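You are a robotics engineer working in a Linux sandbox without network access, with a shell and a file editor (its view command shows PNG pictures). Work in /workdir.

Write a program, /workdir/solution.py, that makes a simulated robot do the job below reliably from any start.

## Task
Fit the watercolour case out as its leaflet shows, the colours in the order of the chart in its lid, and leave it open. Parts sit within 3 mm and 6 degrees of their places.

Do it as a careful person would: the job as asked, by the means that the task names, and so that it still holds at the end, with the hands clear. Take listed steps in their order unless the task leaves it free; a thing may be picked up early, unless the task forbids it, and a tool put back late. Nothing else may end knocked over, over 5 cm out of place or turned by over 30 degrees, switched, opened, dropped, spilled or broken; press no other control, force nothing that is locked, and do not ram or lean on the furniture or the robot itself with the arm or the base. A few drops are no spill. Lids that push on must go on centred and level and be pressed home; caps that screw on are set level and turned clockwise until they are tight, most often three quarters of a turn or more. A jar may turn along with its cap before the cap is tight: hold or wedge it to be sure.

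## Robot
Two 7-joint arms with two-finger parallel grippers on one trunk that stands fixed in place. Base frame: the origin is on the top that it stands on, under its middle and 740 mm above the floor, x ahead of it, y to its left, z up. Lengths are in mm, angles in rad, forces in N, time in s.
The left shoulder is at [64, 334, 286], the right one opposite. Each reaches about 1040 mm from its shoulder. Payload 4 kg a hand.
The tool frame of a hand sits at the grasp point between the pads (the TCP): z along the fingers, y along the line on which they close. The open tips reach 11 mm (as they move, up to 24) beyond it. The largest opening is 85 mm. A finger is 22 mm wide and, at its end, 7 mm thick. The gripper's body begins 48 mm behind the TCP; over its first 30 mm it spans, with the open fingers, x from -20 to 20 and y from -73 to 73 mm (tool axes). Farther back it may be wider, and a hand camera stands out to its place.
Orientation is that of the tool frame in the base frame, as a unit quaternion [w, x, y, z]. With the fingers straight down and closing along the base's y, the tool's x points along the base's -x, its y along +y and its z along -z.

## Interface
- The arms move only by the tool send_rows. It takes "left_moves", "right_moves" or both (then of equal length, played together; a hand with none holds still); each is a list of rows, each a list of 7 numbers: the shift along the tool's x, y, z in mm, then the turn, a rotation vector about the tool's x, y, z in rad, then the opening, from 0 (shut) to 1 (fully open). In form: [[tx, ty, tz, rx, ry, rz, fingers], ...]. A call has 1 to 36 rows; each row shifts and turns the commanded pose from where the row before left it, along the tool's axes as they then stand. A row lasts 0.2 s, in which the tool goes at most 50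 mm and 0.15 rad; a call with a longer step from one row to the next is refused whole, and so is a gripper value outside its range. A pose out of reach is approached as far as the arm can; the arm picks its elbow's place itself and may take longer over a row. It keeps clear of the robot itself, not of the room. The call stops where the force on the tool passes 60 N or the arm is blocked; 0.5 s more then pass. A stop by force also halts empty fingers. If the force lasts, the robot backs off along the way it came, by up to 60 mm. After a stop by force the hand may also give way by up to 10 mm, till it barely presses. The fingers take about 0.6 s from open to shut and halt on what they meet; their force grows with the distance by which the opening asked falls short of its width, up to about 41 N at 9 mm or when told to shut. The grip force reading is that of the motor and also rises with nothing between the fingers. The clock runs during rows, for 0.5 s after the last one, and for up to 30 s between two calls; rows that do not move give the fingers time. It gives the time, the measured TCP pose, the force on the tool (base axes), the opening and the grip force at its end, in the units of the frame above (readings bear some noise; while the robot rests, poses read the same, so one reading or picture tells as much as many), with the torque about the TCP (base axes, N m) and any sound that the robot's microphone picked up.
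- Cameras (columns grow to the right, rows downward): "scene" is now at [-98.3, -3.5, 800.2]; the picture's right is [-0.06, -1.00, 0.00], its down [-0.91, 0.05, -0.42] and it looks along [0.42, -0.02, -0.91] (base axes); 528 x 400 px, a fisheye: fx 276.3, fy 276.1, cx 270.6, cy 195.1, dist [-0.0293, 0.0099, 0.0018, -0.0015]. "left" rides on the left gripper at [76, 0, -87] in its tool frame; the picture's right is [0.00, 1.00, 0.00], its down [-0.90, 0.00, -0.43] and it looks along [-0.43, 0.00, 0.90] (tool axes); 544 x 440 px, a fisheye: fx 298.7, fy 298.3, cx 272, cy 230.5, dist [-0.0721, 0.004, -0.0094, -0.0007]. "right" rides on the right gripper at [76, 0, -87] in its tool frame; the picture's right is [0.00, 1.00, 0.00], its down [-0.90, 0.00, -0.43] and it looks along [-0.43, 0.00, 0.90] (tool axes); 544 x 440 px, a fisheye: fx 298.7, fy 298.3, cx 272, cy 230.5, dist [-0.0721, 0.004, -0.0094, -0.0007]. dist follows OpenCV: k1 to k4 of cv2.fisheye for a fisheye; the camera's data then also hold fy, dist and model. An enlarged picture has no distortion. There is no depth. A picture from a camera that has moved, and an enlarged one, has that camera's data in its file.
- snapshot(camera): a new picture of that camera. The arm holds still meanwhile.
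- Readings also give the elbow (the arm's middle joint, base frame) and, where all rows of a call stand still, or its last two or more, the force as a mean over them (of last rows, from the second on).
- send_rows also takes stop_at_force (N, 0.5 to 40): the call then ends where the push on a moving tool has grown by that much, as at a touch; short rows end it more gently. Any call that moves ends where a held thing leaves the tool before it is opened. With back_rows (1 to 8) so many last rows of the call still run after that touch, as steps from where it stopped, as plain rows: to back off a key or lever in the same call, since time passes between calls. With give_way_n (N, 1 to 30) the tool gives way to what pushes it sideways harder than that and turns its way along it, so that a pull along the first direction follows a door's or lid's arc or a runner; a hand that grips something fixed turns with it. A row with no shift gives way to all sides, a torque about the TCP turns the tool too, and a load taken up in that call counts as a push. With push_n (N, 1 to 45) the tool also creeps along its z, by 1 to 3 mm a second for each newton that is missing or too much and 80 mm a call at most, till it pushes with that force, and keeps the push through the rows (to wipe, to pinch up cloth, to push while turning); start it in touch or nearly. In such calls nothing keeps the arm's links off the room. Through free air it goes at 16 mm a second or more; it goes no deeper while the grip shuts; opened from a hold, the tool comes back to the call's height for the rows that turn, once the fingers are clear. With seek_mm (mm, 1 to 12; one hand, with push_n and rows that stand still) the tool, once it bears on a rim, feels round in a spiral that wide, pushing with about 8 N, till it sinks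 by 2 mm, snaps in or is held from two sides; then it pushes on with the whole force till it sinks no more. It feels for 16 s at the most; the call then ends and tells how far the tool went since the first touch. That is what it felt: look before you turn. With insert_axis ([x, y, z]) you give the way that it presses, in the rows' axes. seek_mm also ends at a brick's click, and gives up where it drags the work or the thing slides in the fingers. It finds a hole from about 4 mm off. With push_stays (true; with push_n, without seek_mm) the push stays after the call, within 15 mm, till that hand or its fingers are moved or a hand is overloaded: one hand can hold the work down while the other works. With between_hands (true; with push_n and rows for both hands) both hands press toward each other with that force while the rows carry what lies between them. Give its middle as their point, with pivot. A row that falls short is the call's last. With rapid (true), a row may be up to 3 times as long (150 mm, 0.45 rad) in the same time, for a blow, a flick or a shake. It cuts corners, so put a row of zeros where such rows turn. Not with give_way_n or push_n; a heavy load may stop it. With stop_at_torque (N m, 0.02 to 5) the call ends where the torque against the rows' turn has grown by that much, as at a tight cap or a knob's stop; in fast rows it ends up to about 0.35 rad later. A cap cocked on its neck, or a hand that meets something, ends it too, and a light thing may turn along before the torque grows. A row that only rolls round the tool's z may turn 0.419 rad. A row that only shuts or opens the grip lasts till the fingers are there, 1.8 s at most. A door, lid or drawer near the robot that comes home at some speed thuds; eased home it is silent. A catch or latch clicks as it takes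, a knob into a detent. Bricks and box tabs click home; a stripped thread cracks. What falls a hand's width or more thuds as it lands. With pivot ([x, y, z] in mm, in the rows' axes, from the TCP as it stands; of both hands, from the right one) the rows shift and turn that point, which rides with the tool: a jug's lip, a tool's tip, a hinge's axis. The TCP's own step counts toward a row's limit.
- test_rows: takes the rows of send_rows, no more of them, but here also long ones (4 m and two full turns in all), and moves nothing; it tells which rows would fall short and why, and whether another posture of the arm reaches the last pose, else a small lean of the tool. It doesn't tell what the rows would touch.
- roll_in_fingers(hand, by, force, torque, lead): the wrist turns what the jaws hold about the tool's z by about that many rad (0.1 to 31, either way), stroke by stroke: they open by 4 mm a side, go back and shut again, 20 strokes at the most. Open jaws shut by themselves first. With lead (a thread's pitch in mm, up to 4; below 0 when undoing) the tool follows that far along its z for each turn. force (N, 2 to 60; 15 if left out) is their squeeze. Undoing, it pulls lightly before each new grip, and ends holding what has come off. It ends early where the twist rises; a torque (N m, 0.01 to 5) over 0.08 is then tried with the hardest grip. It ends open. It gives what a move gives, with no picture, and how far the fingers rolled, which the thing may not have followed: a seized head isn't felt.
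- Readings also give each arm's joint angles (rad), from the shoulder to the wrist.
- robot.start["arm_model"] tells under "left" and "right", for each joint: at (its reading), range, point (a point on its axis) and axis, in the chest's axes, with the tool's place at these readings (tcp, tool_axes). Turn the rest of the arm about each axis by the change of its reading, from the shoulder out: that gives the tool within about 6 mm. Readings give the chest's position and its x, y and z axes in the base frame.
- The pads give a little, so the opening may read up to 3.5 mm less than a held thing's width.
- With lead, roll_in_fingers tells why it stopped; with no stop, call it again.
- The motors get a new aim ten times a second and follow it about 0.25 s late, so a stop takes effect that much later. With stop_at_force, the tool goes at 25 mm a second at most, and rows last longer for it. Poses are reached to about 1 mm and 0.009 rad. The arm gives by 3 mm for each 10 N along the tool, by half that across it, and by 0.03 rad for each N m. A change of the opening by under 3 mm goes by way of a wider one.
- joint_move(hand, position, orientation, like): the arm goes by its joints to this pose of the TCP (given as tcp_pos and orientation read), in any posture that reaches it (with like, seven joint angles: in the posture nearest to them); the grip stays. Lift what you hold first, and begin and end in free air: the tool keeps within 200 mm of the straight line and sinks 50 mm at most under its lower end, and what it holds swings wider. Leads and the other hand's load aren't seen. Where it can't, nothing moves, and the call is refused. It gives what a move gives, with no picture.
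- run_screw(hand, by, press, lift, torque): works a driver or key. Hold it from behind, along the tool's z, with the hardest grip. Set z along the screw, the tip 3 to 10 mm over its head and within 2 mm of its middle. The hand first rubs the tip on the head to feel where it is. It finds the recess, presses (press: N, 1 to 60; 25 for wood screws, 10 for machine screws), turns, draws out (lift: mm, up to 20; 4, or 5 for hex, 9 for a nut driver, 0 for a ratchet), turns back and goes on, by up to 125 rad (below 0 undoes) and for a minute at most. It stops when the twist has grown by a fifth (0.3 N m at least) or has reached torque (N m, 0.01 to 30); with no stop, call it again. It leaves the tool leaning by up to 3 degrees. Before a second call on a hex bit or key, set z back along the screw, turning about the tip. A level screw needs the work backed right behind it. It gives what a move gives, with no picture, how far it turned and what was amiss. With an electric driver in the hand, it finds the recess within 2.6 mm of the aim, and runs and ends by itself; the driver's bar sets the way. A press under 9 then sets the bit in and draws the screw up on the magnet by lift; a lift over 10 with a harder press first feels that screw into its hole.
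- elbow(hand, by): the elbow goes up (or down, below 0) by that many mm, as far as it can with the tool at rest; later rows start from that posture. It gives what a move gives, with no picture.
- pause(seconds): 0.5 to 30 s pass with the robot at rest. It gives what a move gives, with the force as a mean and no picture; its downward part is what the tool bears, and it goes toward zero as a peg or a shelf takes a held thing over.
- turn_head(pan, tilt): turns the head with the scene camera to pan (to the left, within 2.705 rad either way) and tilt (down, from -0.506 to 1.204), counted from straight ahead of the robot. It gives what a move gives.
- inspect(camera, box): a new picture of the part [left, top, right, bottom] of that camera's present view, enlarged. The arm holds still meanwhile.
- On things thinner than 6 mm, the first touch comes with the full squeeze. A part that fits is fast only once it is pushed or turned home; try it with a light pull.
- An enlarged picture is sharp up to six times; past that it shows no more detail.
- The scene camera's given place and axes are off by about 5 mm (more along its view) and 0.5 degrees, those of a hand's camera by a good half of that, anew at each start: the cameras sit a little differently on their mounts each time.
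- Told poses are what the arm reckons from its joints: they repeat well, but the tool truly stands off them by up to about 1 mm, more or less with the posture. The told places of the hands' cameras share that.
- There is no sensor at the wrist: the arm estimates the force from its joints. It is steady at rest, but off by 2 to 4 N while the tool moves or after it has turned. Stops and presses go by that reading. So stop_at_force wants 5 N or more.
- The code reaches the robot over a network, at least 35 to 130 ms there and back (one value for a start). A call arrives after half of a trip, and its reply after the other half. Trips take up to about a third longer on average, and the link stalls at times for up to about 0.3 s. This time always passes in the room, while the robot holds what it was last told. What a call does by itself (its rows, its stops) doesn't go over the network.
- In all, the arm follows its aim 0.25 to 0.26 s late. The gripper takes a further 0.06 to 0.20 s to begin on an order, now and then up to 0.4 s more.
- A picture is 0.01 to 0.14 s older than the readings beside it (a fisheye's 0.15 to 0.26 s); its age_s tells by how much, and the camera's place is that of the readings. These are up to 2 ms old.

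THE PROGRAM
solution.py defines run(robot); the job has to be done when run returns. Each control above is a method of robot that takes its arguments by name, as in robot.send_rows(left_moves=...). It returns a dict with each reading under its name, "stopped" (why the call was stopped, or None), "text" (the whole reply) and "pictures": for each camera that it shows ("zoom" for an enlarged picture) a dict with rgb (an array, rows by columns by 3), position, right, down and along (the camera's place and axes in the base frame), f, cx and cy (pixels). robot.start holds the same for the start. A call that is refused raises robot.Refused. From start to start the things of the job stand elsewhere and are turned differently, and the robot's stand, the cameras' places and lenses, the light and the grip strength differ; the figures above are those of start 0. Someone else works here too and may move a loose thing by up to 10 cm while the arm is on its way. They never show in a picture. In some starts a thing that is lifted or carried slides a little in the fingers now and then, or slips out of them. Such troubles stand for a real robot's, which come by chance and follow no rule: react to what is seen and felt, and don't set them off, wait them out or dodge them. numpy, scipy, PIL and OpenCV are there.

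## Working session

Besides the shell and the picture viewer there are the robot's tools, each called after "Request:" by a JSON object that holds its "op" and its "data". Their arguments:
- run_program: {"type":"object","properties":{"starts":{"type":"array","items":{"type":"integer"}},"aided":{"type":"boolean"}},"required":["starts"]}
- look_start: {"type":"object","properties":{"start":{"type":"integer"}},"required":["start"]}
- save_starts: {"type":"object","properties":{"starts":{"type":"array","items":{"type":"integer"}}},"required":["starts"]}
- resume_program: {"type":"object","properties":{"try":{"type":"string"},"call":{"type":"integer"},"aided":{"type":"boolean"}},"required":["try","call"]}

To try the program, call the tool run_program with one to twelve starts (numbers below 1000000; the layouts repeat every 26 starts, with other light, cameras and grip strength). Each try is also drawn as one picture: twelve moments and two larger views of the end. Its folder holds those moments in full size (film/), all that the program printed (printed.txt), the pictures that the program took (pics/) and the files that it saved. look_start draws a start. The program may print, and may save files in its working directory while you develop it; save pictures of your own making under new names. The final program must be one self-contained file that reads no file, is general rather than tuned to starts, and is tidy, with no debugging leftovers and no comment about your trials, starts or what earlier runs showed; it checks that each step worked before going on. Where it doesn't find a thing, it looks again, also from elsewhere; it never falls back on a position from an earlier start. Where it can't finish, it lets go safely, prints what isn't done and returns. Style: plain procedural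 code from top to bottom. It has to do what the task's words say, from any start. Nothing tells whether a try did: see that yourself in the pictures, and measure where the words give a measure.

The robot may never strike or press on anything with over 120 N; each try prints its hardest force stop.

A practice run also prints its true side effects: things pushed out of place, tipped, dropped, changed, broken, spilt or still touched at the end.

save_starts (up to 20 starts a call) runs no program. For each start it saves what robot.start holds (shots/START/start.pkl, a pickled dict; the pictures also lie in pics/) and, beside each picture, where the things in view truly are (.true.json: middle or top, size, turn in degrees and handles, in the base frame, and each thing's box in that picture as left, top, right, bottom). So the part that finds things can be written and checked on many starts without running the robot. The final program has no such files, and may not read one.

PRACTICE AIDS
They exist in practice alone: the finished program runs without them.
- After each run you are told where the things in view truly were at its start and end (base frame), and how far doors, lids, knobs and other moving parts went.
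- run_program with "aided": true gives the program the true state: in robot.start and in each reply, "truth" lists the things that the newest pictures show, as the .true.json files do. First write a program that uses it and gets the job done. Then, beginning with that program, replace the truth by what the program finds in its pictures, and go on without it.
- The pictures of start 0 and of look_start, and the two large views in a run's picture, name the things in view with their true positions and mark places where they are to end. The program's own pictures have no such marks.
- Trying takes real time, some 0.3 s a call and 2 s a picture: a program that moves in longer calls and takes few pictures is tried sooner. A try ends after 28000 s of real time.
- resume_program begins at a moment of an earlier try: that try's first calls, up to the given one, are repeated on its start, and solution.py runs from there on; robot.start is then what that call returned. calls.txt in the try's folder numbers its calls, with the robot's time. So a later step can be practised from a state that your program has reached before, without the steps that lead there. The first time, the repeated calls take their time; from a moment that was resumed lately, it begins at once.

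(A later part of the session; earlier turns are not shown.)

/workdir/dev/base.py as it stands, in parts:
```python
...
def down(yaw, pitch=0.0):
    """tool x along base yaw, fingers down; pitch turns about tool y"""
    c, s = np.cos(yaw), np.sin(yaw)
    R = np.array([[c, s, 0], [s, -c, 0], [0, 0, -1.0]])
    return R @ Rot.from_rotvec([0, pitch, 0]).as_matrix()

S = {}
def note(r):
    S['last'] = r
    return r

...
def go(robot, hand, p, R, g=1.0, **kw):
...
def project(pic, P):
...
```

Request:
{"op": "run_program", "data": {"starts": [0], "aided": true}}

```text
start 0: the program ran to its end; ended at 46 s after 86 calls; force stops 0; side effects: none; picture: runs/007_start0/film.png
truly, at the start (base frame, mm): pan rail middle [466.0, -425.0, 15.0], turned 90.0 degrees; pan rail middle [466.0, -235.0, 15.0], turned 90.0 degrees; watercolour block middle [391.0, -80.0, 17.0], turned 90.0 degrees; watercolour block middle [311.0, -500.0, 17.0], turned 96.0 degrees; watercolour block middle [311.0, -160.0, 17.0], turned 85.0 degrees; watercolour block middle [391.0, -580.0, 17.0], turned 88.0 degrees; watercolour block middle [311.0, -580.0, 17.0], turned 97.0 degrees; watercolour block middle [391.0, -160.0, 17.0], turned 86.0 degrees; watercolour block middle [391.0, -500.0, 17.0], turned 86.0 degrees; watercolour block middle [311.0, -80.0, 17.0], turned 97.0 degrees; mixing well middle [231.0, -160.0, 18.0], turned 90.0 degrees; brass dipper middle [231.0, -80.0, 22.0], turned 90.0 degrees; travel brush middle [236.0, -545.0, 23.0], turned 90.0 degrees; painting t-shirt middle [362.0, -774.0, 38.0], its own corners (two of the hem, then the upper outer ends) [[370.0, -854.0, 6.0], [359.0, -782.0, 5.0], [460.0, -725.0, 5.0], [286.0, -829.0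, 5.0]], the middle of its top edge [386.0, -686.0, 12.0], 20% lying open; basket middle [371.0, -778.0, 35.0], turned 0.0 degrees; paint box board middle [351.0, -330.0, 13.0], turned 90.0 degrees
truly, at the end (base frame, mm): pan rail middle [466.0, -425.0, 15.0], turned 90.0 degrees; pan rail middle [466.0, -235.0, 15.0], turned 90.0 degrees; watercolour block middle [391.0, -80.0, 17.0], turned 90.0 degrees; watercolour block middle [311.0, -500.0, 17.0], turned 96.0 degrees; watercolour block middle [311.0, -160.0, 17.0], turned 85.0 degrees; watercolour block middle [391.0, -580.0, 17.0], turned 88.0 degrees; watercolour block middle [311.0, -580.0, 17.0], turned 97.0 degrees; watercolour block middle [391.0, -160.0, 17.0], turned 86.0 degrees; watercolour block middle [391.0, -500.0, 17.0], turned 86.0 degrees; watercolour block middle [311.0, -80.0, 17.0], turned 97.0 degrees; mixing well middle [231.0, -160.0, 18.0], turned 90.0 degrees; brass dipper middle [231.0, -80.0, 22.0], turned 90.0 degrees; travel brush middle [236.0, -545.0, 23.0], turned 90.0 degrees; watercolour case middle [316.0, -330.0, 22.0], turned 90.0 degrees; paint box board middle [351.0, -330.0, 13.0], turned 90.0 degrees; empty paint tube middle [261.0, 98.0, 45.0], turned 90.0 degrees
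truly, parts that move: watercolour case lid turns from 0 (shut) to 105 (open) degrees: 105 at the start, 105 to 105 on the way, 105 at the end
8, -1.157] [149.9, -336.0, 697.0]
c 6.1 [401.1, -329.6, 200.3] [0.002, 1.0, -0.004, -0.003] [0.049, 0.213, 0.058, 1.995, -0.012, 0.939, 0.005] [150.0, -331.0, 697.0]
-400 0 every row is in reach
-400 -0.05 every row is in reach
-400 -0.1 every row is in reach
-360 0 right hand would fall short: row 1 (row 1: joint 4 at its end (1 is at the shoulder); short by 17.0 mm and 0.0 rad; no clear posture reaches the last pose from here; it does with the tool turned by [0.262, 0.0, 0.0] rad about the base axes)
-360 -0.05 every row is in reach
-360 -0.1 every row is in reach
-330 0 right hand would fall short: row 1 (row 1: joint 4 at its end (1 is at the shoulder); short by 19.0 mm and 0.0 rad; no clear posture reaches the last pose from here; it does with the tool turned by [0.262, 0.0, 0.0] rad about the base axes)
-330 -0.05 every row is in reach
-330 -0.1 every row is in reach
-290 0 every row is in reach
-290 -0.05 every row is in reach
-290 -0.1 every row is in reach
-250 0 every row is in reach
-250 -0.05 every row is in reach
-250 -0.1 every row is in reach
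A 8.8 [329.9, -370.4, 110.3] [-0.004, 1.0, -0.003, 0.001] [-0.101, 0.272, 0.075, 2.34, -0.058, 0.531, 0.218] [171.8, -346.9, 690.9]
B 10.6 [319.7, -269.2, 98.9] [0.003, 1.0, 0.002, 0.001] [0.272, 0.295, 0.051, 2.374, -0.019, 0.473, -0.204] [180.0, -301.9, 687.9]
C 12.5 [400.2, -330.7, 80.6] [-0.003, 0.969, 0.002, -0.246] [0.031, 0.747, 0.059, 1.7, -0.037, 1.194, 0.049] [346.0, -326.1, 594.0]
D 16.0 [330.2, -329.6, 129.5] [0.004, 0.707, 0.707, -0.003] [-0.325, 0.243, -0.393, 2.307, 0.178, 0.616, 1.367] [151.0, -367.0, 695.0]
E 22.5 [329.5, -329.8, 130.9] [0.0, -0.705, 0.709, 0.001] [0.232, 0.211, 0.278, 2.321, -0.101, 0.621, -1.454] [148.9, -315.0, 697.0]
R 27.1 [429.4, -424.0, 80.5] [-0.002, 1.0, -0.003, 0.002] [-0.298, 0.517, -0.056, 2.04, 0.042, 0.583, 0.209] [257.0, -395.9, 651.9]
R2 28.5 [470.2, -424.9, 59.3] [0.002, 0.98, 0.0, -0.199] [-0.176, 0.845, 0.0, 1.504, 0.079, 1.187, 0.133] [369.1, -390.8, 565.1]
K 29.9 [391.7, -500.6, 71.4] [0.001, 1.0, 0.002, 0.001] [-0.543, 0.527, -0.087, 2.073, 0.089, 0.541, 0.394] [237.9, -443.9, 650.0]
Br 31.7 [269.1, -544.3, 89.7] [0.001, 1.0, 0.002, -0.001] [-0.89, 0.379, -0.113, 2.283, 0.094, 0.483, 0.705] [152.9, -452.9, 677.1]
cups 37.7 [270.4, -120.5, 100.7] [-0.001, 1.0, 0.0, 0.001] [0.569, 0.356, -0.264, 2.274, 0.182, 0.529, -0.974] [184.9, -257.0, 681.0]
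1 85.2 0.1 40.2
0.7 60.0 0.1 41.5
0.5 42.0 0.1 42.8
0.3 25.2 0.0 43.8
0.15 13.2 0.1 44.9
0 0.0 31.4 46.2
```

```bash
cd /workdir; ls runs/007_start0; cat > dev/tools.py <<'EOF'
import sys, pickle, numpy as np, cv2
sys.path.insert(0, '/workdir/dev')
from base import project
def load(run):
    return {e['tag']: e for e in pickle.load(open(f'/workdir/runs/{run}/log.pkl', 'rb'))}
def bgr(pic): return cv2.cvtColor(np.ascontiguousarray(pic['rgb']), cv2.COLOR_RGB2BGR)
def sheet(ims, cols, path='/tmp/m.png', labels=None):
    h = max(i.shape[0] for i in ims); w = max(i.shape[1] for i in ims)
    rows = -(-len(ims) // cols)
    out = np.zeros((rows * h, cols * w, 3), np.uint8)
    for k, i in enumerate(ims):
        if i.ndim == 2: i = cv2.cvtColor(i, cv2.COLOR_GRAY2BGR)
        out[k // cols * h:k // cols * h + i.shape[0], k % cols * w:k % cols * w + i.shape[1]] = i
        if labels: cv2.putText(out, str(labels[k]), (k % cols * w + 5, k // cols * h + 18), 0, 0.6, (0, 255, 255), 2)
    cv2.imwrite(path, out)
def flip(i): return cv2.rotate(i, cv2.ROTATE_180)
EOF
cd dev; python3 -c "
from tools import *
L=load('007_start0')
tags=['A0','A1','B2','C0','C1','C2','D0','D1','E2']
print({k:v for k,v in L['A0']['pic'].items() if k!='rgb'}); print({k:v for k,v in L['A']['pic'].items() if k!='rgb'})
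print(L['A']['truth'][0] if L['A']['truth'] else None)
sheet([flip(bgr(L[t]['pic'])) for t in tags],3,labels=tags)
"
```

```text
calls.txt
film
film.png
log.pkl
pics
printed.txt
solution.py
{'position': array([ 405.5, -371.5,  196.5]), 'right': array([-0.0038, -1.    , -0.0055]), 'down': array([-0.9038,  0.0011,  0.4279]), 'along': array([-0.4279,  0.0065, -0.9038]), 'f': 987.0, 'cx': 129.3, 'cy': 227.7, 'age_s': 0.234}
{'position': array([ 405.5, -371.6,  196.5]), 'right': array([-0.0039, -1.    , -0.0059]), 'down': array([-0.904 ,  0.001 ,  0.4276]), 'along': array([-0.4275,  0.007 , -0.9039]), 'f': 298.7, 'cx': 272.0, 'cy': 230.5, 'fy': 298.3, 'dist': array([-0.0721,  0.004 , -0.0094, -0.0007]), 'model': 'fisheye', 'age_s': 0.234}
{'name': 'pan rail', 'centre': [466.0, -425.0, 15.0], 'size': [150.0, 50.0, 11.0], 'yaw': 90.0, 'tilt': 0, 'foot_top_z': [9.0, 20.0]}
```

View /tmp/m.png

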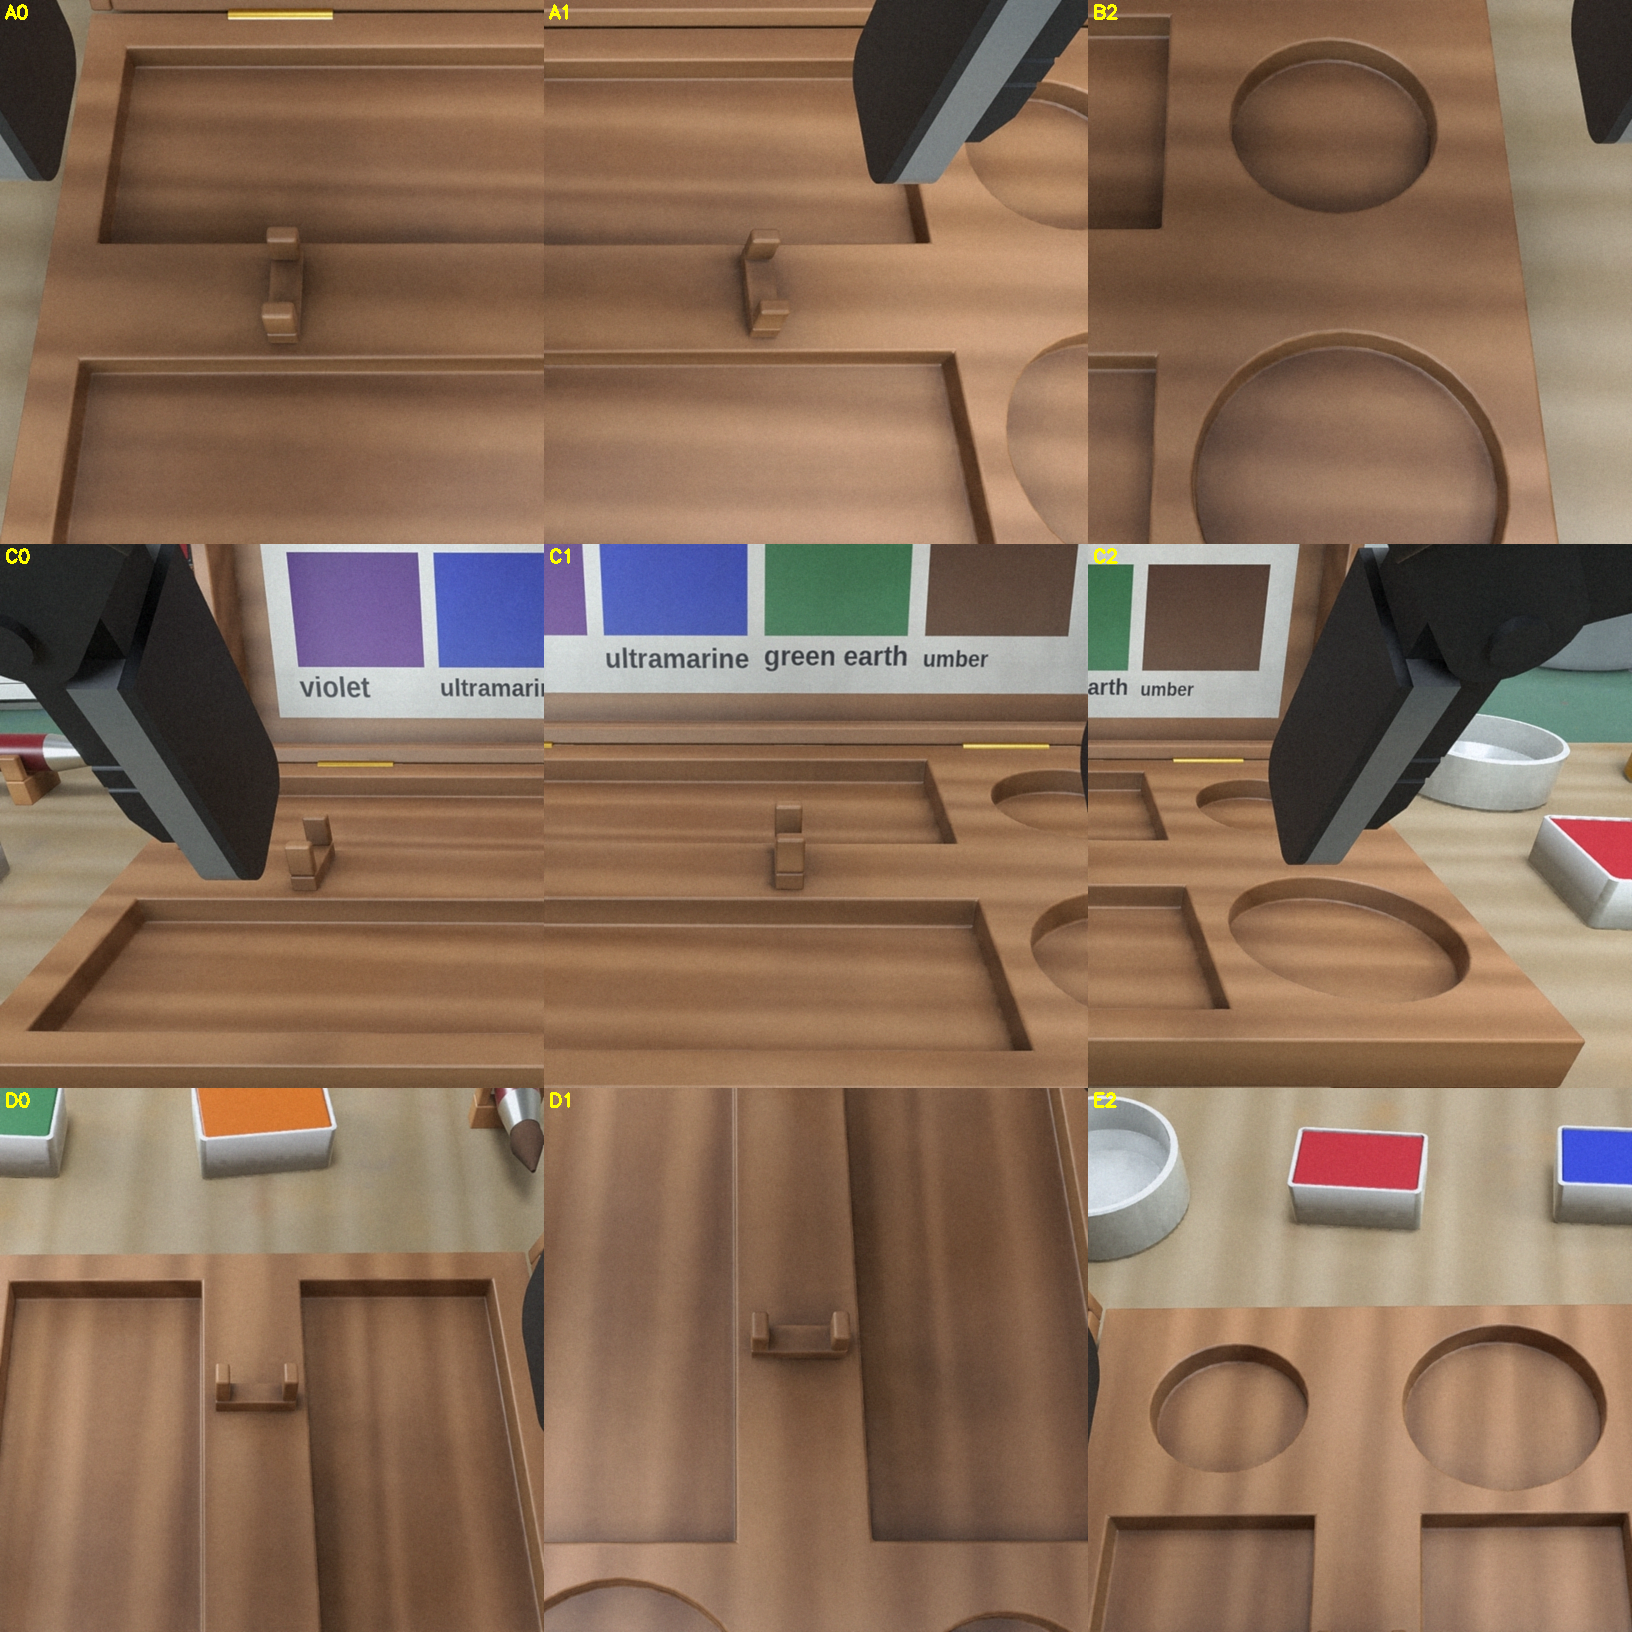

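```bash
cd /workdir/dev; python3 -c "
from tools import *
L=load('007_start0')
tags=['Rz','R2z','Kz','Brz','well','dipper','g0.5','g0.3','g0']
sheet([flip(bgr(L[t]['pic'])) for t in tags],3,labels=tags)
"
```

```text
(no output)
```

View /tmp/m.png

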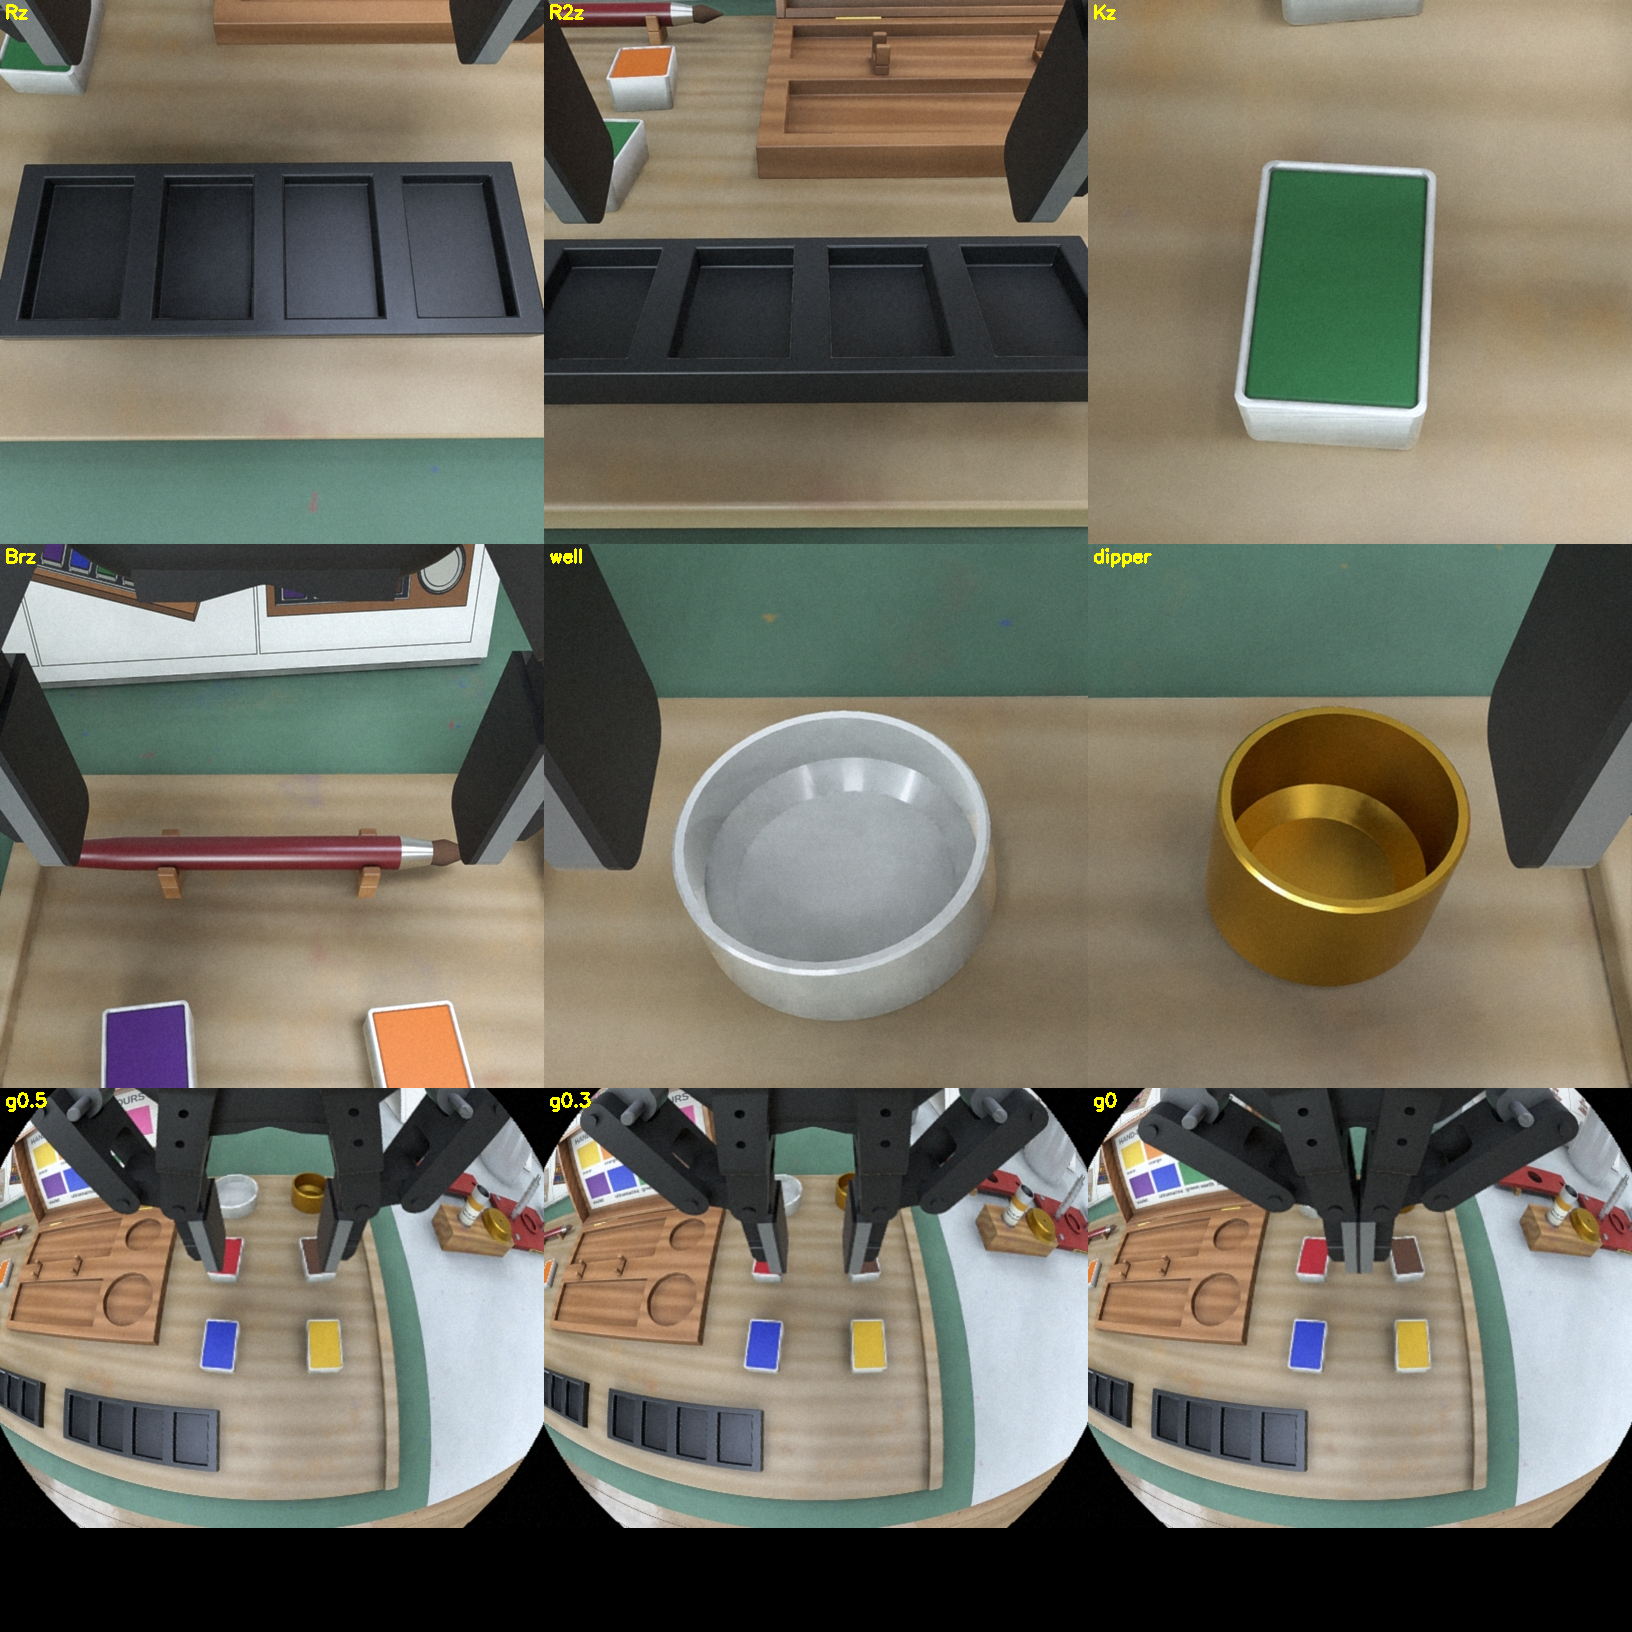

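```bash
cd /workdir; cat dev/base.py > solution.py; cat >> solution.py <<'EOF'

def run(robot):
    note(robot.start)
    def show(tag):
        r = S['last']
        print(tag, r['clock'], r['right_tcp_pos'], r['right_orientation'], r['right_force'], r['right_width'])
    r = go(robot, 'right', [430, -450, 300], down(np.radians(270))); show('b')
    r = go(robot, 'right', [350, -330, 100], down(0)); show('c')
    def rows(*a, **kw):
        note(robot.send_rows(right_moves=[list(x) for x in a], **kw)); show(str(a[0]) + f'x{len(a)}')
    Z = [0, 0, 0, 0, 0, 0, 1]
    for i in range(3): rows(Z)
    note(robot.pause(seconds=1)); show('pause')
    for i in range(4): rows([0.3, 0, 0, 0, 0, 0, 1])
    for i in range(4): rows([0, 0.3, 0, 0, 0, 0, 1])
    for i in range(3): rows([0, 0, 0.3, 0, 0, 0, 1])
    for i in range(2): rows([-1, -1, 0, 0, 0, 0, 1])
    rows(*[[0, 0, 5, 0, 0, 0, 1]] * 4); rows(Z)
    rows(*[[0, 0, -5, 0, 0, 0, 1]] * 4); rows(Z)
    rows([0, 0, 20, 0, 0, 0, 1]); rows(Z)
    rows([0, 0, -20, 0, 0, 0, 1]); rows(Z)
    rows([0, 0, 20, 0, 0, 0, 1], Z, Z, Z); rows(Z)
    rows([0, 0, -20, 0, 0, 0, 1], Z, Z, Z); rows(Z)
    for i in range(3):
        rows(*[[0, 0, 5, 0, 0, 0, 1]] * 4, stop_at_force=6)
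        rows(*[[0, 0, -5, 0, 0, 0, 1]] * 4)
    for i in range(4):
        go(robot, 'right', [350, -330, 100], down(0)); show('abs')
    print(S['last']['text'])
EOF
```

```text
(no output)
```

Request:
{"op": "run_program", "data": {"starts": [0]}}

```text
start 0: the program ran to its end; ended at 44 s after 41 calls; force stops 0; side effects: none; picture: runs/008_start0/film.png
truly, at the start (base frame, mm): pan rail middle [466.0, -425.0, 15.0], turned 90.0 degrees; pan rail middle [466.0, -235.0, 15.0], turned 90.0 degrees; watercolour block middle [391.0, -80.0, 17.0], turned 90.0 degrees; watercolour block middle [311.0, -500.0, 17.0], turned 96.0 degrees; watercolour block middle [311.0, -160.0, 17.0], turned 85.0 degrees; watercolour block middle [391.0, -580.0, 17.0], turned 88.0 degrees; watercolour block middle [311.0, -580.0, 17.0], turned 97.0 degrees; watercolour block middle [391.0, -160.0, 17.0], turned 86.0 degrees; watercolour block middle [391.0, -500.0, 17.0], turned 86.0 degrees; watercolour block middle [311.0, -80.0, 17.0], turned 97.0 degrees; mixing well middle [231.0, -160.0, 18.0], turned 90.0 degrees; brass dipper middle [231.0, -80.0, 22.0], turned 90.0 degrees; travel brush middle [236.0, -545.0, 23.0], turned 90.0 degrees; painting t-shirt middle [362.0, -774.0, 38.0], its own corners (two of the hem, then the upper outer ends) [[370.0, -854.0, 6.0], [359.0, -782.0, 5.0], [460.0, -725.0, 5.0], [286.0, -829.0, 5.0]], the middle of its top edge [386.0, -686.0, 12.0], 20% lying open; basket middle [371.0, -778.0, 35.0], turned 0.0 degrees; paint box board middle [351.0, -330.0, 13.0], turned 90.0 degrees
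truly, at the end (base frame, mm): pan rail middle [466.0, -425.0, 15.0], turned 90.0 degrees; pan rail middle [466.0, -235.0, 15.0], turned 90.0 degrees; watercolour block middle [391.0, -80.0, 17.0], turned 90.0 degrees; watercolour block middle [311.0, -500.0, 17.0], turned 96.0 degrees; watercolour block middle [311.0, -160.0, 17.0], turned 85.0 degrees; watercolour block middle [391.0, -580.0, 17.0], turned 88.0 degrees; watercolour block middle [311.0, -580.0, 17.0], turned 97.0 degrees; watercolour block middle [391.0, -160.0, 17.0], turned 86.0 degrees; watercolour block middle [391.0, -500.0, 17.0], turned 86.0 degrees; watercolour block middle [311.0, -80.0, 17.0], turned 97.0 degrees; mixing well middle [231.0, -160.0, 18.0], turned 90.0 degrees; brass dipper middle [231.0, -80.0, 22.0], turned 90.0 degrees; travel brush middle [236.0, -545.0, 23.0], turned 90.0 degrees; watercolour case middle [316.0, -330.0, 22.0], turned 90.0 degrees; paint box board middle [351.0, -330.0, 13.0], turned 90.0 degrees; watercolour case lid middle [204.0, -330.0, 89.0], turned to 105.0 degrees (shut 0.0, open 105.0)
truly, parts that move: watercolour case lid turns from 0 (shut) to 105 (open) degrees: 105 at the start, 105 to 105 on the way, 105 at the end
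, -0.003, -0.002] [2.3, -3.4, -5.3] 85.2
[0, 0, 0, 0, 0, 0, 1]x1 26.3 [349.7, -328.7, 79.1] [-0.002, 1.0, -0.003, -0.001] [2.3, -3.3, -5.7] 85.2
[0, 0, -20, 0, 0, 0, 1]x1 27.1 [349.7, -328.9, 99.5] [-0.002, 1.0, -0.003, -0.001] [2.0, -2.6, -8.4] 85.2
[0, 0, 0, 0, 0, 0, 1]x1 27.9 [349.7, -328.9, 99.3] [-0.002, 1.0, -0.003, -0.001] [2.1, -2.5, -8.2] 85.2
[0, 0, 20, 0, 0, 0, 1]x4 29.3 [349.6, -329.0, 79.5] [-0.002, 1.0, -0.003, -0.001] [1.3, -2.4, -5.7] 85.2
[0, 0, 0, 0, 0, 0, 1]x1 30.1 [349.7, -329.0, 79.6] [-0.002, 1.0, -0.003, -0.001] [1.2, -2.5, -5.8] 85.2
[0, 0, -20, 0, 0, 0, 1]x4 31.5 [349.9, -328.9, 99.0] [-0.002, 1.0, -0.003, -0.001] [3.1, -2.9, -8.2] 85.2
[0, 0, 0, 0, 0, 0, 1]x1 32.3 [349.9, -328.9, 98.9] [-0.002, 1.0, -0.003, -0.001] [3.1, -2.9, -8.2] 85.2
[0, 0, 5, 0, 0, 0, 1]x4 33.7 [349.6, -328.5, 79.3] [-0.002, 1.0, -0.003, -0.002] [1.1, 0.8, 2.8] 85.2
[0, 0, -5, 0, 0, 0, 1]x4 35.1 [350.0, -328.7, 98.9] [-0.002, 1.0, -0.003, -0.001] [0.4, -0.2, -0.8] 85.2
[0, 0, 5, 0, 0, 0, 1]x4 36.5 [349.7, -328.6, 78.9] [-0.002, 1.0, -0.003, -0.001] [-0.2, 1.0, 2.9] 85.2
[0, 0, -5, 0, 0, 0, 1]x4 37.9 [350.5, -328.6, 99.6] [-0.002, 1.0, -0.003, -0.001] [-2.2, 0.9, 0.5] 85.2
[0, 0, 5, 0, 0, 0, 1]x4 39.2 [349.5, -328.8, 79.5] [-0.002, 1.0, -0.003, -0.002] [0.2, -0.5, 2.9] 85.2
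[0, 0, -5, 0, 0, 0, 1]x4 40.7 [349.7, -328.8, 98.9] [-0.002, 1.0, -0.003, -0.001] [1.3, -0.6, -0.7] 85.2
abs 41.5 [350.4, -330.5, 100.3] [0.003, 1.0, 0.002, -0.001] [1.1, -0.4, -0.3] 85.2
abs 42.3 [349.9, -329.6, 100.3] [-0.002, 1.0, 0.002, 0.0] [1.4, -0.5, 0.7] 85.2
abs 43.1 [349.9, -329.9, 100.2] [-0.002, 1.0, -0.003, -0.001] [1.4, 0.2, 0.8] 85.2
abs 43.9 [349.8, -330.5, 99.5] [0.002, 1.0, 0.0, 0.002] [1.5, -0.1, 1.4] 85.2
clock: 43.9
left_tcp_pos: [535.3, -94.1, 256.4]
left_orientation: [0.0, 0.0, 1.0, 0.0]
left_force: [1.7, -1.4, 0.6]
left_torque: [0.18, 0.26, -0.02]
left_width: 85.2
left_finger_force: 0.0
left_joint angles: [0.749, 0.873, 0.073, 0.665, -0.056, 1.604, 2.436]
left_elbow: [299.9, 114.0, 556.0]
right_tcp_pos: [349.8, -330.5, 99.5]
right_orientation: [0.002, 1.0, 0.0, 0.002]
right_force: [1.5, -0.1, 1.4]
right_torque: [-0.19, 0.22, 0.02]
right_width: 85.2
right_finger_force: 0.0
right_joint angles: [0.01, 0.328, 0.016, 2.306, -0.002, 0.503, 0.005]
right_elbow: [196.0, -334.2, 683.9]
right joints allow a turn about the tool's z of: [4.538, -4.538]
chest position: [0.1, 0.0, 285.9]
chest axes: [[1.0, 0.0, 0.0], [0.0, 1.0, 0.0], [0.0, 0.0, 1.0]]
head pan, tilt: [-0.056, 1.14]
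```

```bash
cd /workdir; cat $(ls -d runs/* | tail -1)/printed.txt | head -24
```

```text
b 3.0 [429.5, -449.7, 300.8] [-0.001, 0.708, -0.706, 0.001] [2.8, -2.4, -6.3] 85.2
c 6.0 [350.7, -329.7, 99.5] [-0.001, 1.0, -0.001, -0.002] [2.7, -3.0, -6.9] 85.2
[0, 0, 0, 0, 0, 0, 1]x1 6.8 [350.7, -329.9, 99.8] [-0.002, 1.0, -0.003, -0.001] [3.0, -3.2, -7.4] 85.2
[0, 0, 0, 0, 0, 0, 1]x1 7.6 [350.7, -329.9, 99.8] [-0.002, 1.0, -0.003, -0.001] [2.8, -3.1, -7.5] 85.2
[0, 0, 0, 0, 0, 0, 1]x1 8.3 [350.7, -329.9, 99.8] [-0.002, 1.0, -0.003, -0.001] [2.8, -3.1, -7.4] 85.2
pause 9.9 [350.7, -329.9, 99.8] [-0.002, 1.0, -0.003, -0.001] [3.0, -3.1, -7.6] 85.2
[0.3, 0, 0, 0, 0, 0, 1]x1 10.7 [350.7, -329.9, 99.8] [-0.002, 1.0, -0.003, -0.001] [2.8, -2.9, -7.4] 85.2
[0.3, 0, 0, 0, 0, 0, 1]x1 11.5 [351.2, -330.0, 99.9] [-0.002, 1.0, -0.003, -0.001] [2.2, -2.2, -7.3] 85.2
[0.3, 0, 0, 0, 0, 0, 1]x1 12.3 [351.1, -329.9, 100.1] [-0.002, 1.0, -0.003, -0.001] [2.3, -2.3, -7.4] 85.2
[0.3, 0, 0, 0, 0, 0, 1]x1 13.1 [352.1, -330.0, 100.1] [-0.002, 1.0, -0.003, -0.001] [2.5, -2.5, -7.5] 85.2
[0, 0.3, 0, 0, 0, 0, 1]x1 13.9 [351.8, -329.9, 100.2] [-0.002, 1.0, -0.003, -0.001] [2.2, -2.1, -7.3] 85.2
[0, 0.3, 0, 0, 0, 0, 1]x1 14.7 [351.8, -329.9, 100.1] [-0.002, 1.0, -0.003, -0.001] [2.2, -2.4, -7.4] 85.2
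[0, 0.3, 0, 0, 0, 0, 1]x1 15.5 [351.6, -331.2, 100.0] [-0.002, 1.0, -0.003, -0.001] [2.2, -2.2, -7.0] 85.2
[0, 0.3, 0, 0, 0, 0, 1]x1 16.3 [351.7, -331.1, 100.0] [-0.002, 1.0, -0.003, -0.001] [2.3, -2.1, -7.1] 85.2
[0, 0, 0.3, 0, 0, 0, 1]x1 17.1 [351.6, -331.1, 100.0] [-0.002, 1.0, -0.003, -0.001] [2.4, -2.2, -7.0] 85.2
[0, 0, 0.3, 0, 0, 0, 1]x1 17.8 [351.5, -330.8, 98.9] [-0.002, 1.0, -0.003, -0.002] [2.6, -2.2, -6.5] 85.2
[0, 0, 0.3, 0, 0, 0, 1]x1 18.6 [351.6, -330.8, 99.0] [-0.002, 1.0, -0.003, -0.001] [2.6, -2.1, -6.7] 85.2
[-1, -1, 0, 0, 0, 0, 1]x1 19.6 [350.8, -329.7, 99.1] [-0.002, 1.0, -0.003, -0.001] [3.1, -2.8, -7.0] 85.2
[-1, -1, 0, 0, 0, 0, 1]x1 20.4 [349.7, -328.7, 99.0] [-0.002, 1.0, -0.003, -0.001] [3.4, -3.3, -7.0] 85.2
[0, 0, 5, 0, 0, 0, 1]x4 21.8 [349.8, -328.8, 78.9] [-0.002, 1.0, -0.003, -0.001] [1.9, -2.7, -4.7] 85.2
[0, 0, 0, 0, 0, 0, 1]x1 22.6 [349.8, -328.8, 79.1] [-0.002, 1.0, -0.003, -0.001] [1.8, -2.8, -5.1] 85.2
[0, 0, -5, 0, 0, 0, 1]x4 24.0 [349.6, -328.9, 98.9] [-0.002, 1.0, -0.003, -0.001] [1.4, -3.8, -9.6] 85.2
[0, 0, 0, 0, 0, 0, 1]x1 24.8 [349.5, -328.9, 98.6] [-0.002, 1.0, -0.003, -0.001] [1.6, -3.7, -9.0] 85.2
[0, 0, 20, 0, 0, 0, 1]x1 25.6 [349.8, -328.8, 78.8] [-0.002, 1.0, -0.003, -0.002] [2.3, -3.4, -5.3] 85.2
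```

```bash
cd /workdir/dev; cat >> tools.py <<'EOF'
from scipy.spatial.transform import Rotation as Rot
def corrected(pic, c):
    C = np.stack([pic['right'], pic['down'], pic['along']], 1)
    q = dict(pic); q['position'] = pic['position'] + C @ c[:3]
    C = C @ Rot.from_rotvec(c[3:]).as_matrix()
    q['right'], q['down'], q['along'] = C.T
    return q
def rays(pic, uv):
    uv = np.atleast_2d(uv).astype(float)
    x = (uv[:, 0] - pic['cx']) / pic['f']; y = (uv[:, 1] - pic['cy']) / pic.get('fy', pic['f'])
    if 'dist' in pic:
        td = np.hypot(x, y) + 1e-9; th = td.copy(); k = pic['dist']
        for _ in range(12): th = td / (1 + k[0]*th**2 + k[1]*th**4 + k[2]*th**6 + k[3]*th**8)
        d = np.stack([x / td * np.sin(th), y / td * np.sin(th), np.cos(th)], 1)
    else:
        d = np.stack([x, y, np.ones_like(x)], 1); d /= np.linalg.norm(d, axis=1)[:, None]
    return d @ np.stack([pic['right'], pic['down'], pic['along']])
def on_plane(pic, uv, z):
    d = rays(pic, uv); return pic['position'] + d * ((z - pic['position'][2]) / d[:, 2])[:, None]
def ortho(pic, x0, x1, y0, y1, z, res):
    xs = np.arange(x0, x1, res); ys = np.arange(y0, y1, res)
    X, Y = np.meshgrid(xs, ys, indexing='ij')
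    uv = project(pic, np.stack([X.ravel(), Y.ravel(), np.full(X.size, z)], 1)).reshape(*X.shape, 2).astype(np.float32)
    return cv2.remap(bgr(pic), uv[..., 0], uv[..., 1], cv2.INTER_LINEAR)
def triangulate(pics, uvs):
    A = np.zeros((3, 3)); b = np.zeros(3)
    for p, uv in zip(pics, uvs):
        d = rays(p, uv)[0]; M = np.eye(3) - np.outer(d, d); A += M; b += M @ p['position']
    return np.linalg.solve(A, b)
EOF
cat > he0.py <<'EOF'
from tools import *
from scipy.optimize import least_squares
L=load('007_start0')
blocks={(391,-80):0,(391,-160):0,(391,-500):0,(391,-580):0,(311,-80):0,(311,-160):0,(311,-500):0,(311,-580):0}
obs=[]
for t,e in L.items():
    pic=e['pic']
    if t.startswith('g') and t!='g1': continue
    im=cv2.GaussianBlur(pic['rgb'],(0,0),0.7).astype(np.float32)
    for k,(x,y) in enumerate(blocks):
        o=ortho(pic,x-32,x+32,y-25,y+25,24,0.25).astype(np.float32)
        c=np.median(o[118:138,90:110].reshape(-1,3),0)
        if c.max()<60 or c.max()-c.min()<25: continue
        d=np.linalg.norm(cv2.GaussianBlur(o,(0,0),1)-c,axis=2)
        m=(d<np.linalg.norm(c-200)*0.45).astype(np.uint8)
        n,lab=cv2.connectedComponents(m); mm=lab==lab[128,100]
        a=mm.sum()/16
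        if not 760<a<950 or lab[128,100]==0: continue
        ii,jj=np.nonzero(mm); P=np.array([x-32+ii.mean()*.25,y-25+jj.mean()*.25,24])
        uv=project(pic,P)[0]
        obs.append((t,k,uv)); print(t,k,round(a),(P[:2]-[x,y]).round(1),end=' | ')
B=np.array([[x,y,24.] for x,y in blocks])
def res(c):
    out=[]
    for t,k,uv in obs:
        p=corrected(L[t]['pic'],c[:6]); d=rays(p,uv)[0]; v=B[k]+c[6:9]-p['position']; out+=list(v-d*(v@d))
    return np.array(out)
s=least_squares(res,np.zeros(9),loss='soft_l1',f_scale=.5); print('\n',s.x.round(4),np.sqrt(np.mean(s.fun**2)*3))
for (t,k,uv),r in zip(obs,s.fun.reshape(-1,3)): print(t,k,r.round(1),end=' | ')
np.save('he0.npy',s.x)
EOF
python3 he0.py
```

```text
top 0 766 [ 3.5 -0.7] | top 1 797 [ 3.5 -0.7] | top 2 782 [4.4 3.2] | top 3 760 [4.4 4.6] | top 4 766 [ 4.1 -1.3] | top 5 773 [ 4.3 -0.8] | top 6 770 [5.8 3.2] | top 7 763 [5.9 4.8] | A 1 776 [ 2.  -3.1] | A 2 798 [2.1 1.4] | A 3 763 [2.2 2.6] | A 4 866 [-3.   0.5] | A 6 784 [3.4 1.5] | A 7 768 [3.7 2.9] | A2 5 822 [ 3.3 -4.2] | A4 5 820 [ 3.5 -4. ] | B 0 779 [ 2.  -0.2] | B 1 818 [2.2 0.3] | B 2 784 [3.  8.9] | B 4 789 [ 3.  -0.4] | B 5 796 [3.6 0.1] | B 6 777 [5.6 8.7] | B0 6 788 [4.  6.9] | B3 2 782 [2.4 5.6] | D3 2 824 [-0.8  5.1] | E 1 778 [ 0.4 -6.8] | E 5 770 [ 1.8 -6.9] | E2 5 817 [ 0.7 -7. ] | E4 1 818 [-0.7 -6.1] | R 3 781 [5.8 2.9] | R 6 770 [7.5 1.2] | K 2 846 [ 3.4 -1.8] | K 6 804 [ 5.2 -1.6] | Kz 2 844 [ 3.4 -2.2] | Br 6 824 [ 3.3 -1.5] | Br 7 838 [3.4 0. ] | cups 0 822 [ 1.5 -0. ] | cups 1 833 [1.7 1.7] | cups 5 817 [3.3 1.5] | g1 0 824 [ 3.2 -0.1] | g1 1 817 [3.2 1.1] | g1 4 817 [ 4.6 -0.1] | g1 5 801 [4.8 1.2] | 
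 [-1.997000e-01 -5.902050e+01  1.280063e+02 -1.500000e-03  4.500000e-03
  3.400000e-03  4.573000e-01 -8.927000e-01 -1.436325e+02] 1.1520042253330791
top 0 [-0.1  0.1  0.1] | top 1 [0.1 0.3 0.1] | top 2 [ 0.2  0.  -0.1] | top 3 [ 0.3  0.  -0.1] | top 4 [-0.   0.3  0.3] | top 5 [0.1 0.3 0.1] | top 6 [-0.  0. -0.] | top 7 [ 0.2 -0.1 -0.1] | A 1 [-0.   0.1  0.1] | A 2 [ 0.3  0.1 -0.1] | A 3 [ 0.3  0.4 -0.5] | A 4 [ 4.1  0.  -2.3] | A 6 [ 0.6 -0.1 -0.2] | A 7 [ 0.4  0.2 -0.5] | A2 5 [-0.1  0.5  0.6] | A4 5 [-0.4  0.4  0.6] | B 0 [-0.2 -0.5 -0.5] | B 1 [-0.2 -0.8 -0.5] | B 2 [-0.5 -1.   1.4] | B 4 [-0.5 -0.6 -0.5] | B 5 [-0.7 -0.9 -0.2] | B 6 [-0.6 -0.7  1.4] | B0 6 [ 0.5 -0.3  0.3] | B3 2 [-0.1  0.1 -0.1] | D3 2 [-0.2  0.8 -1. ] | E 1 [-0.3  0.3  0.2] | E 5 [-0.4  0.   0. ] | E2 5 [ 0.8  0.1 -0. ] | E4 1 [ 1.  -0.3  0.1] | R 3 [-0.8  0.4  0.1] | R 6 [-0.4 -0.   0.5] | K 2 [ 0.4  1.9 -0.2] | K 6 [ 0.2  1.5 -0.2] | Kz 2 [ 0.5  2.2 -0.3] | Br 6 [-0.2  0.9  0.3] | Br 7 [-0.1  0.9 -0.2] | cups 0 [ 0.1 -0.6 -0.1] | cups 1 [-0.2 -1.   0.2] | cups 5 [-0.4 -0.9  0.3] | g1 0 [-0.  -0.2 -0.1] | g1 1 [ 0.1 -0.4 -0. ] | g1 4 [-0.4 -0.4  0.1] | g1 5 [-0.1 -0.5  0.1] | 
```

```bash
cd /workdir/dev; sed -i 's/return np.array(out)/return np.array(out+[c[8]*10]+list(c[6:8]*1))/; s/s.fun.reshape(-1,3)/s.fun.reshape(-1,3)/' he0.py; python3 he0.py | tail -3 | cut -c1-400; python3 -c "
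from tools import *
L=load('007_start0'); c=np.load('he0.npy')[:6]
ims=[]
for t in ['A0','A1','B2','A3','B4','E2']:
  o=ortho(corrected(L[t]['pic'],c),235,400,-450,-210,22,0.3)
  for x in range(240,400,10): cv2.line(o,(0,int((x-235)/.3)),(12,int((x-235)/.3)),(0,255,0),1); cv2.putText(o,str(x),(14,int((x-235)/.3)+4),0,.35,(0,255,0))
  for y in range(-450,-210,10): cv2.line(o,(int((y+450)/.3),0),(int((y+450)/.3),12),(0,255,0),1); cv2.putText(o,str(-y),(int((y+450)/.3)-10,24),0,.35,(0,255,0))
  ims.append(o)
sheet(ims,2)
"
```

```text
 [-8.1800e-01  1.6197e+00 -1.6598e+00 -5.9000e-03  5.8000e-03  3.6000e-03
  5.4760e-01 -4.3230e-01 -3.0000e-04] 1.241210776593563
top 0 [-0.5  0.   0.2] | top 1 [-0.3  0.1  0.1] | top 2 [-0.1 -0.2  0.1] | top 3 [-0.  -0.1  0. ] | top 4 [-0.4  0.   0.2] | top 5 [-0.2 -0.1  0.1] | top 6 [-0.1 -0.   0.1] | top 7 [ 0.1  0.  -0.1] | A 1 [0.3 0.8 1. ] | A 2 [ 0.5  0.6 -0.5] | A 3 [ 0.5  0.7 -0.9] | A 4 [ 4.6  0.6 -1.6] | A 6 [ 0.5  0.5 -0.7] | A 7 [ 0.4  0.7 -1.1] | A2 5 [0.3 1.1 1.1] | A4 5 [0.  1.  1.1] | B 0 [ 0.1 -0.4 -0.5] | 
```

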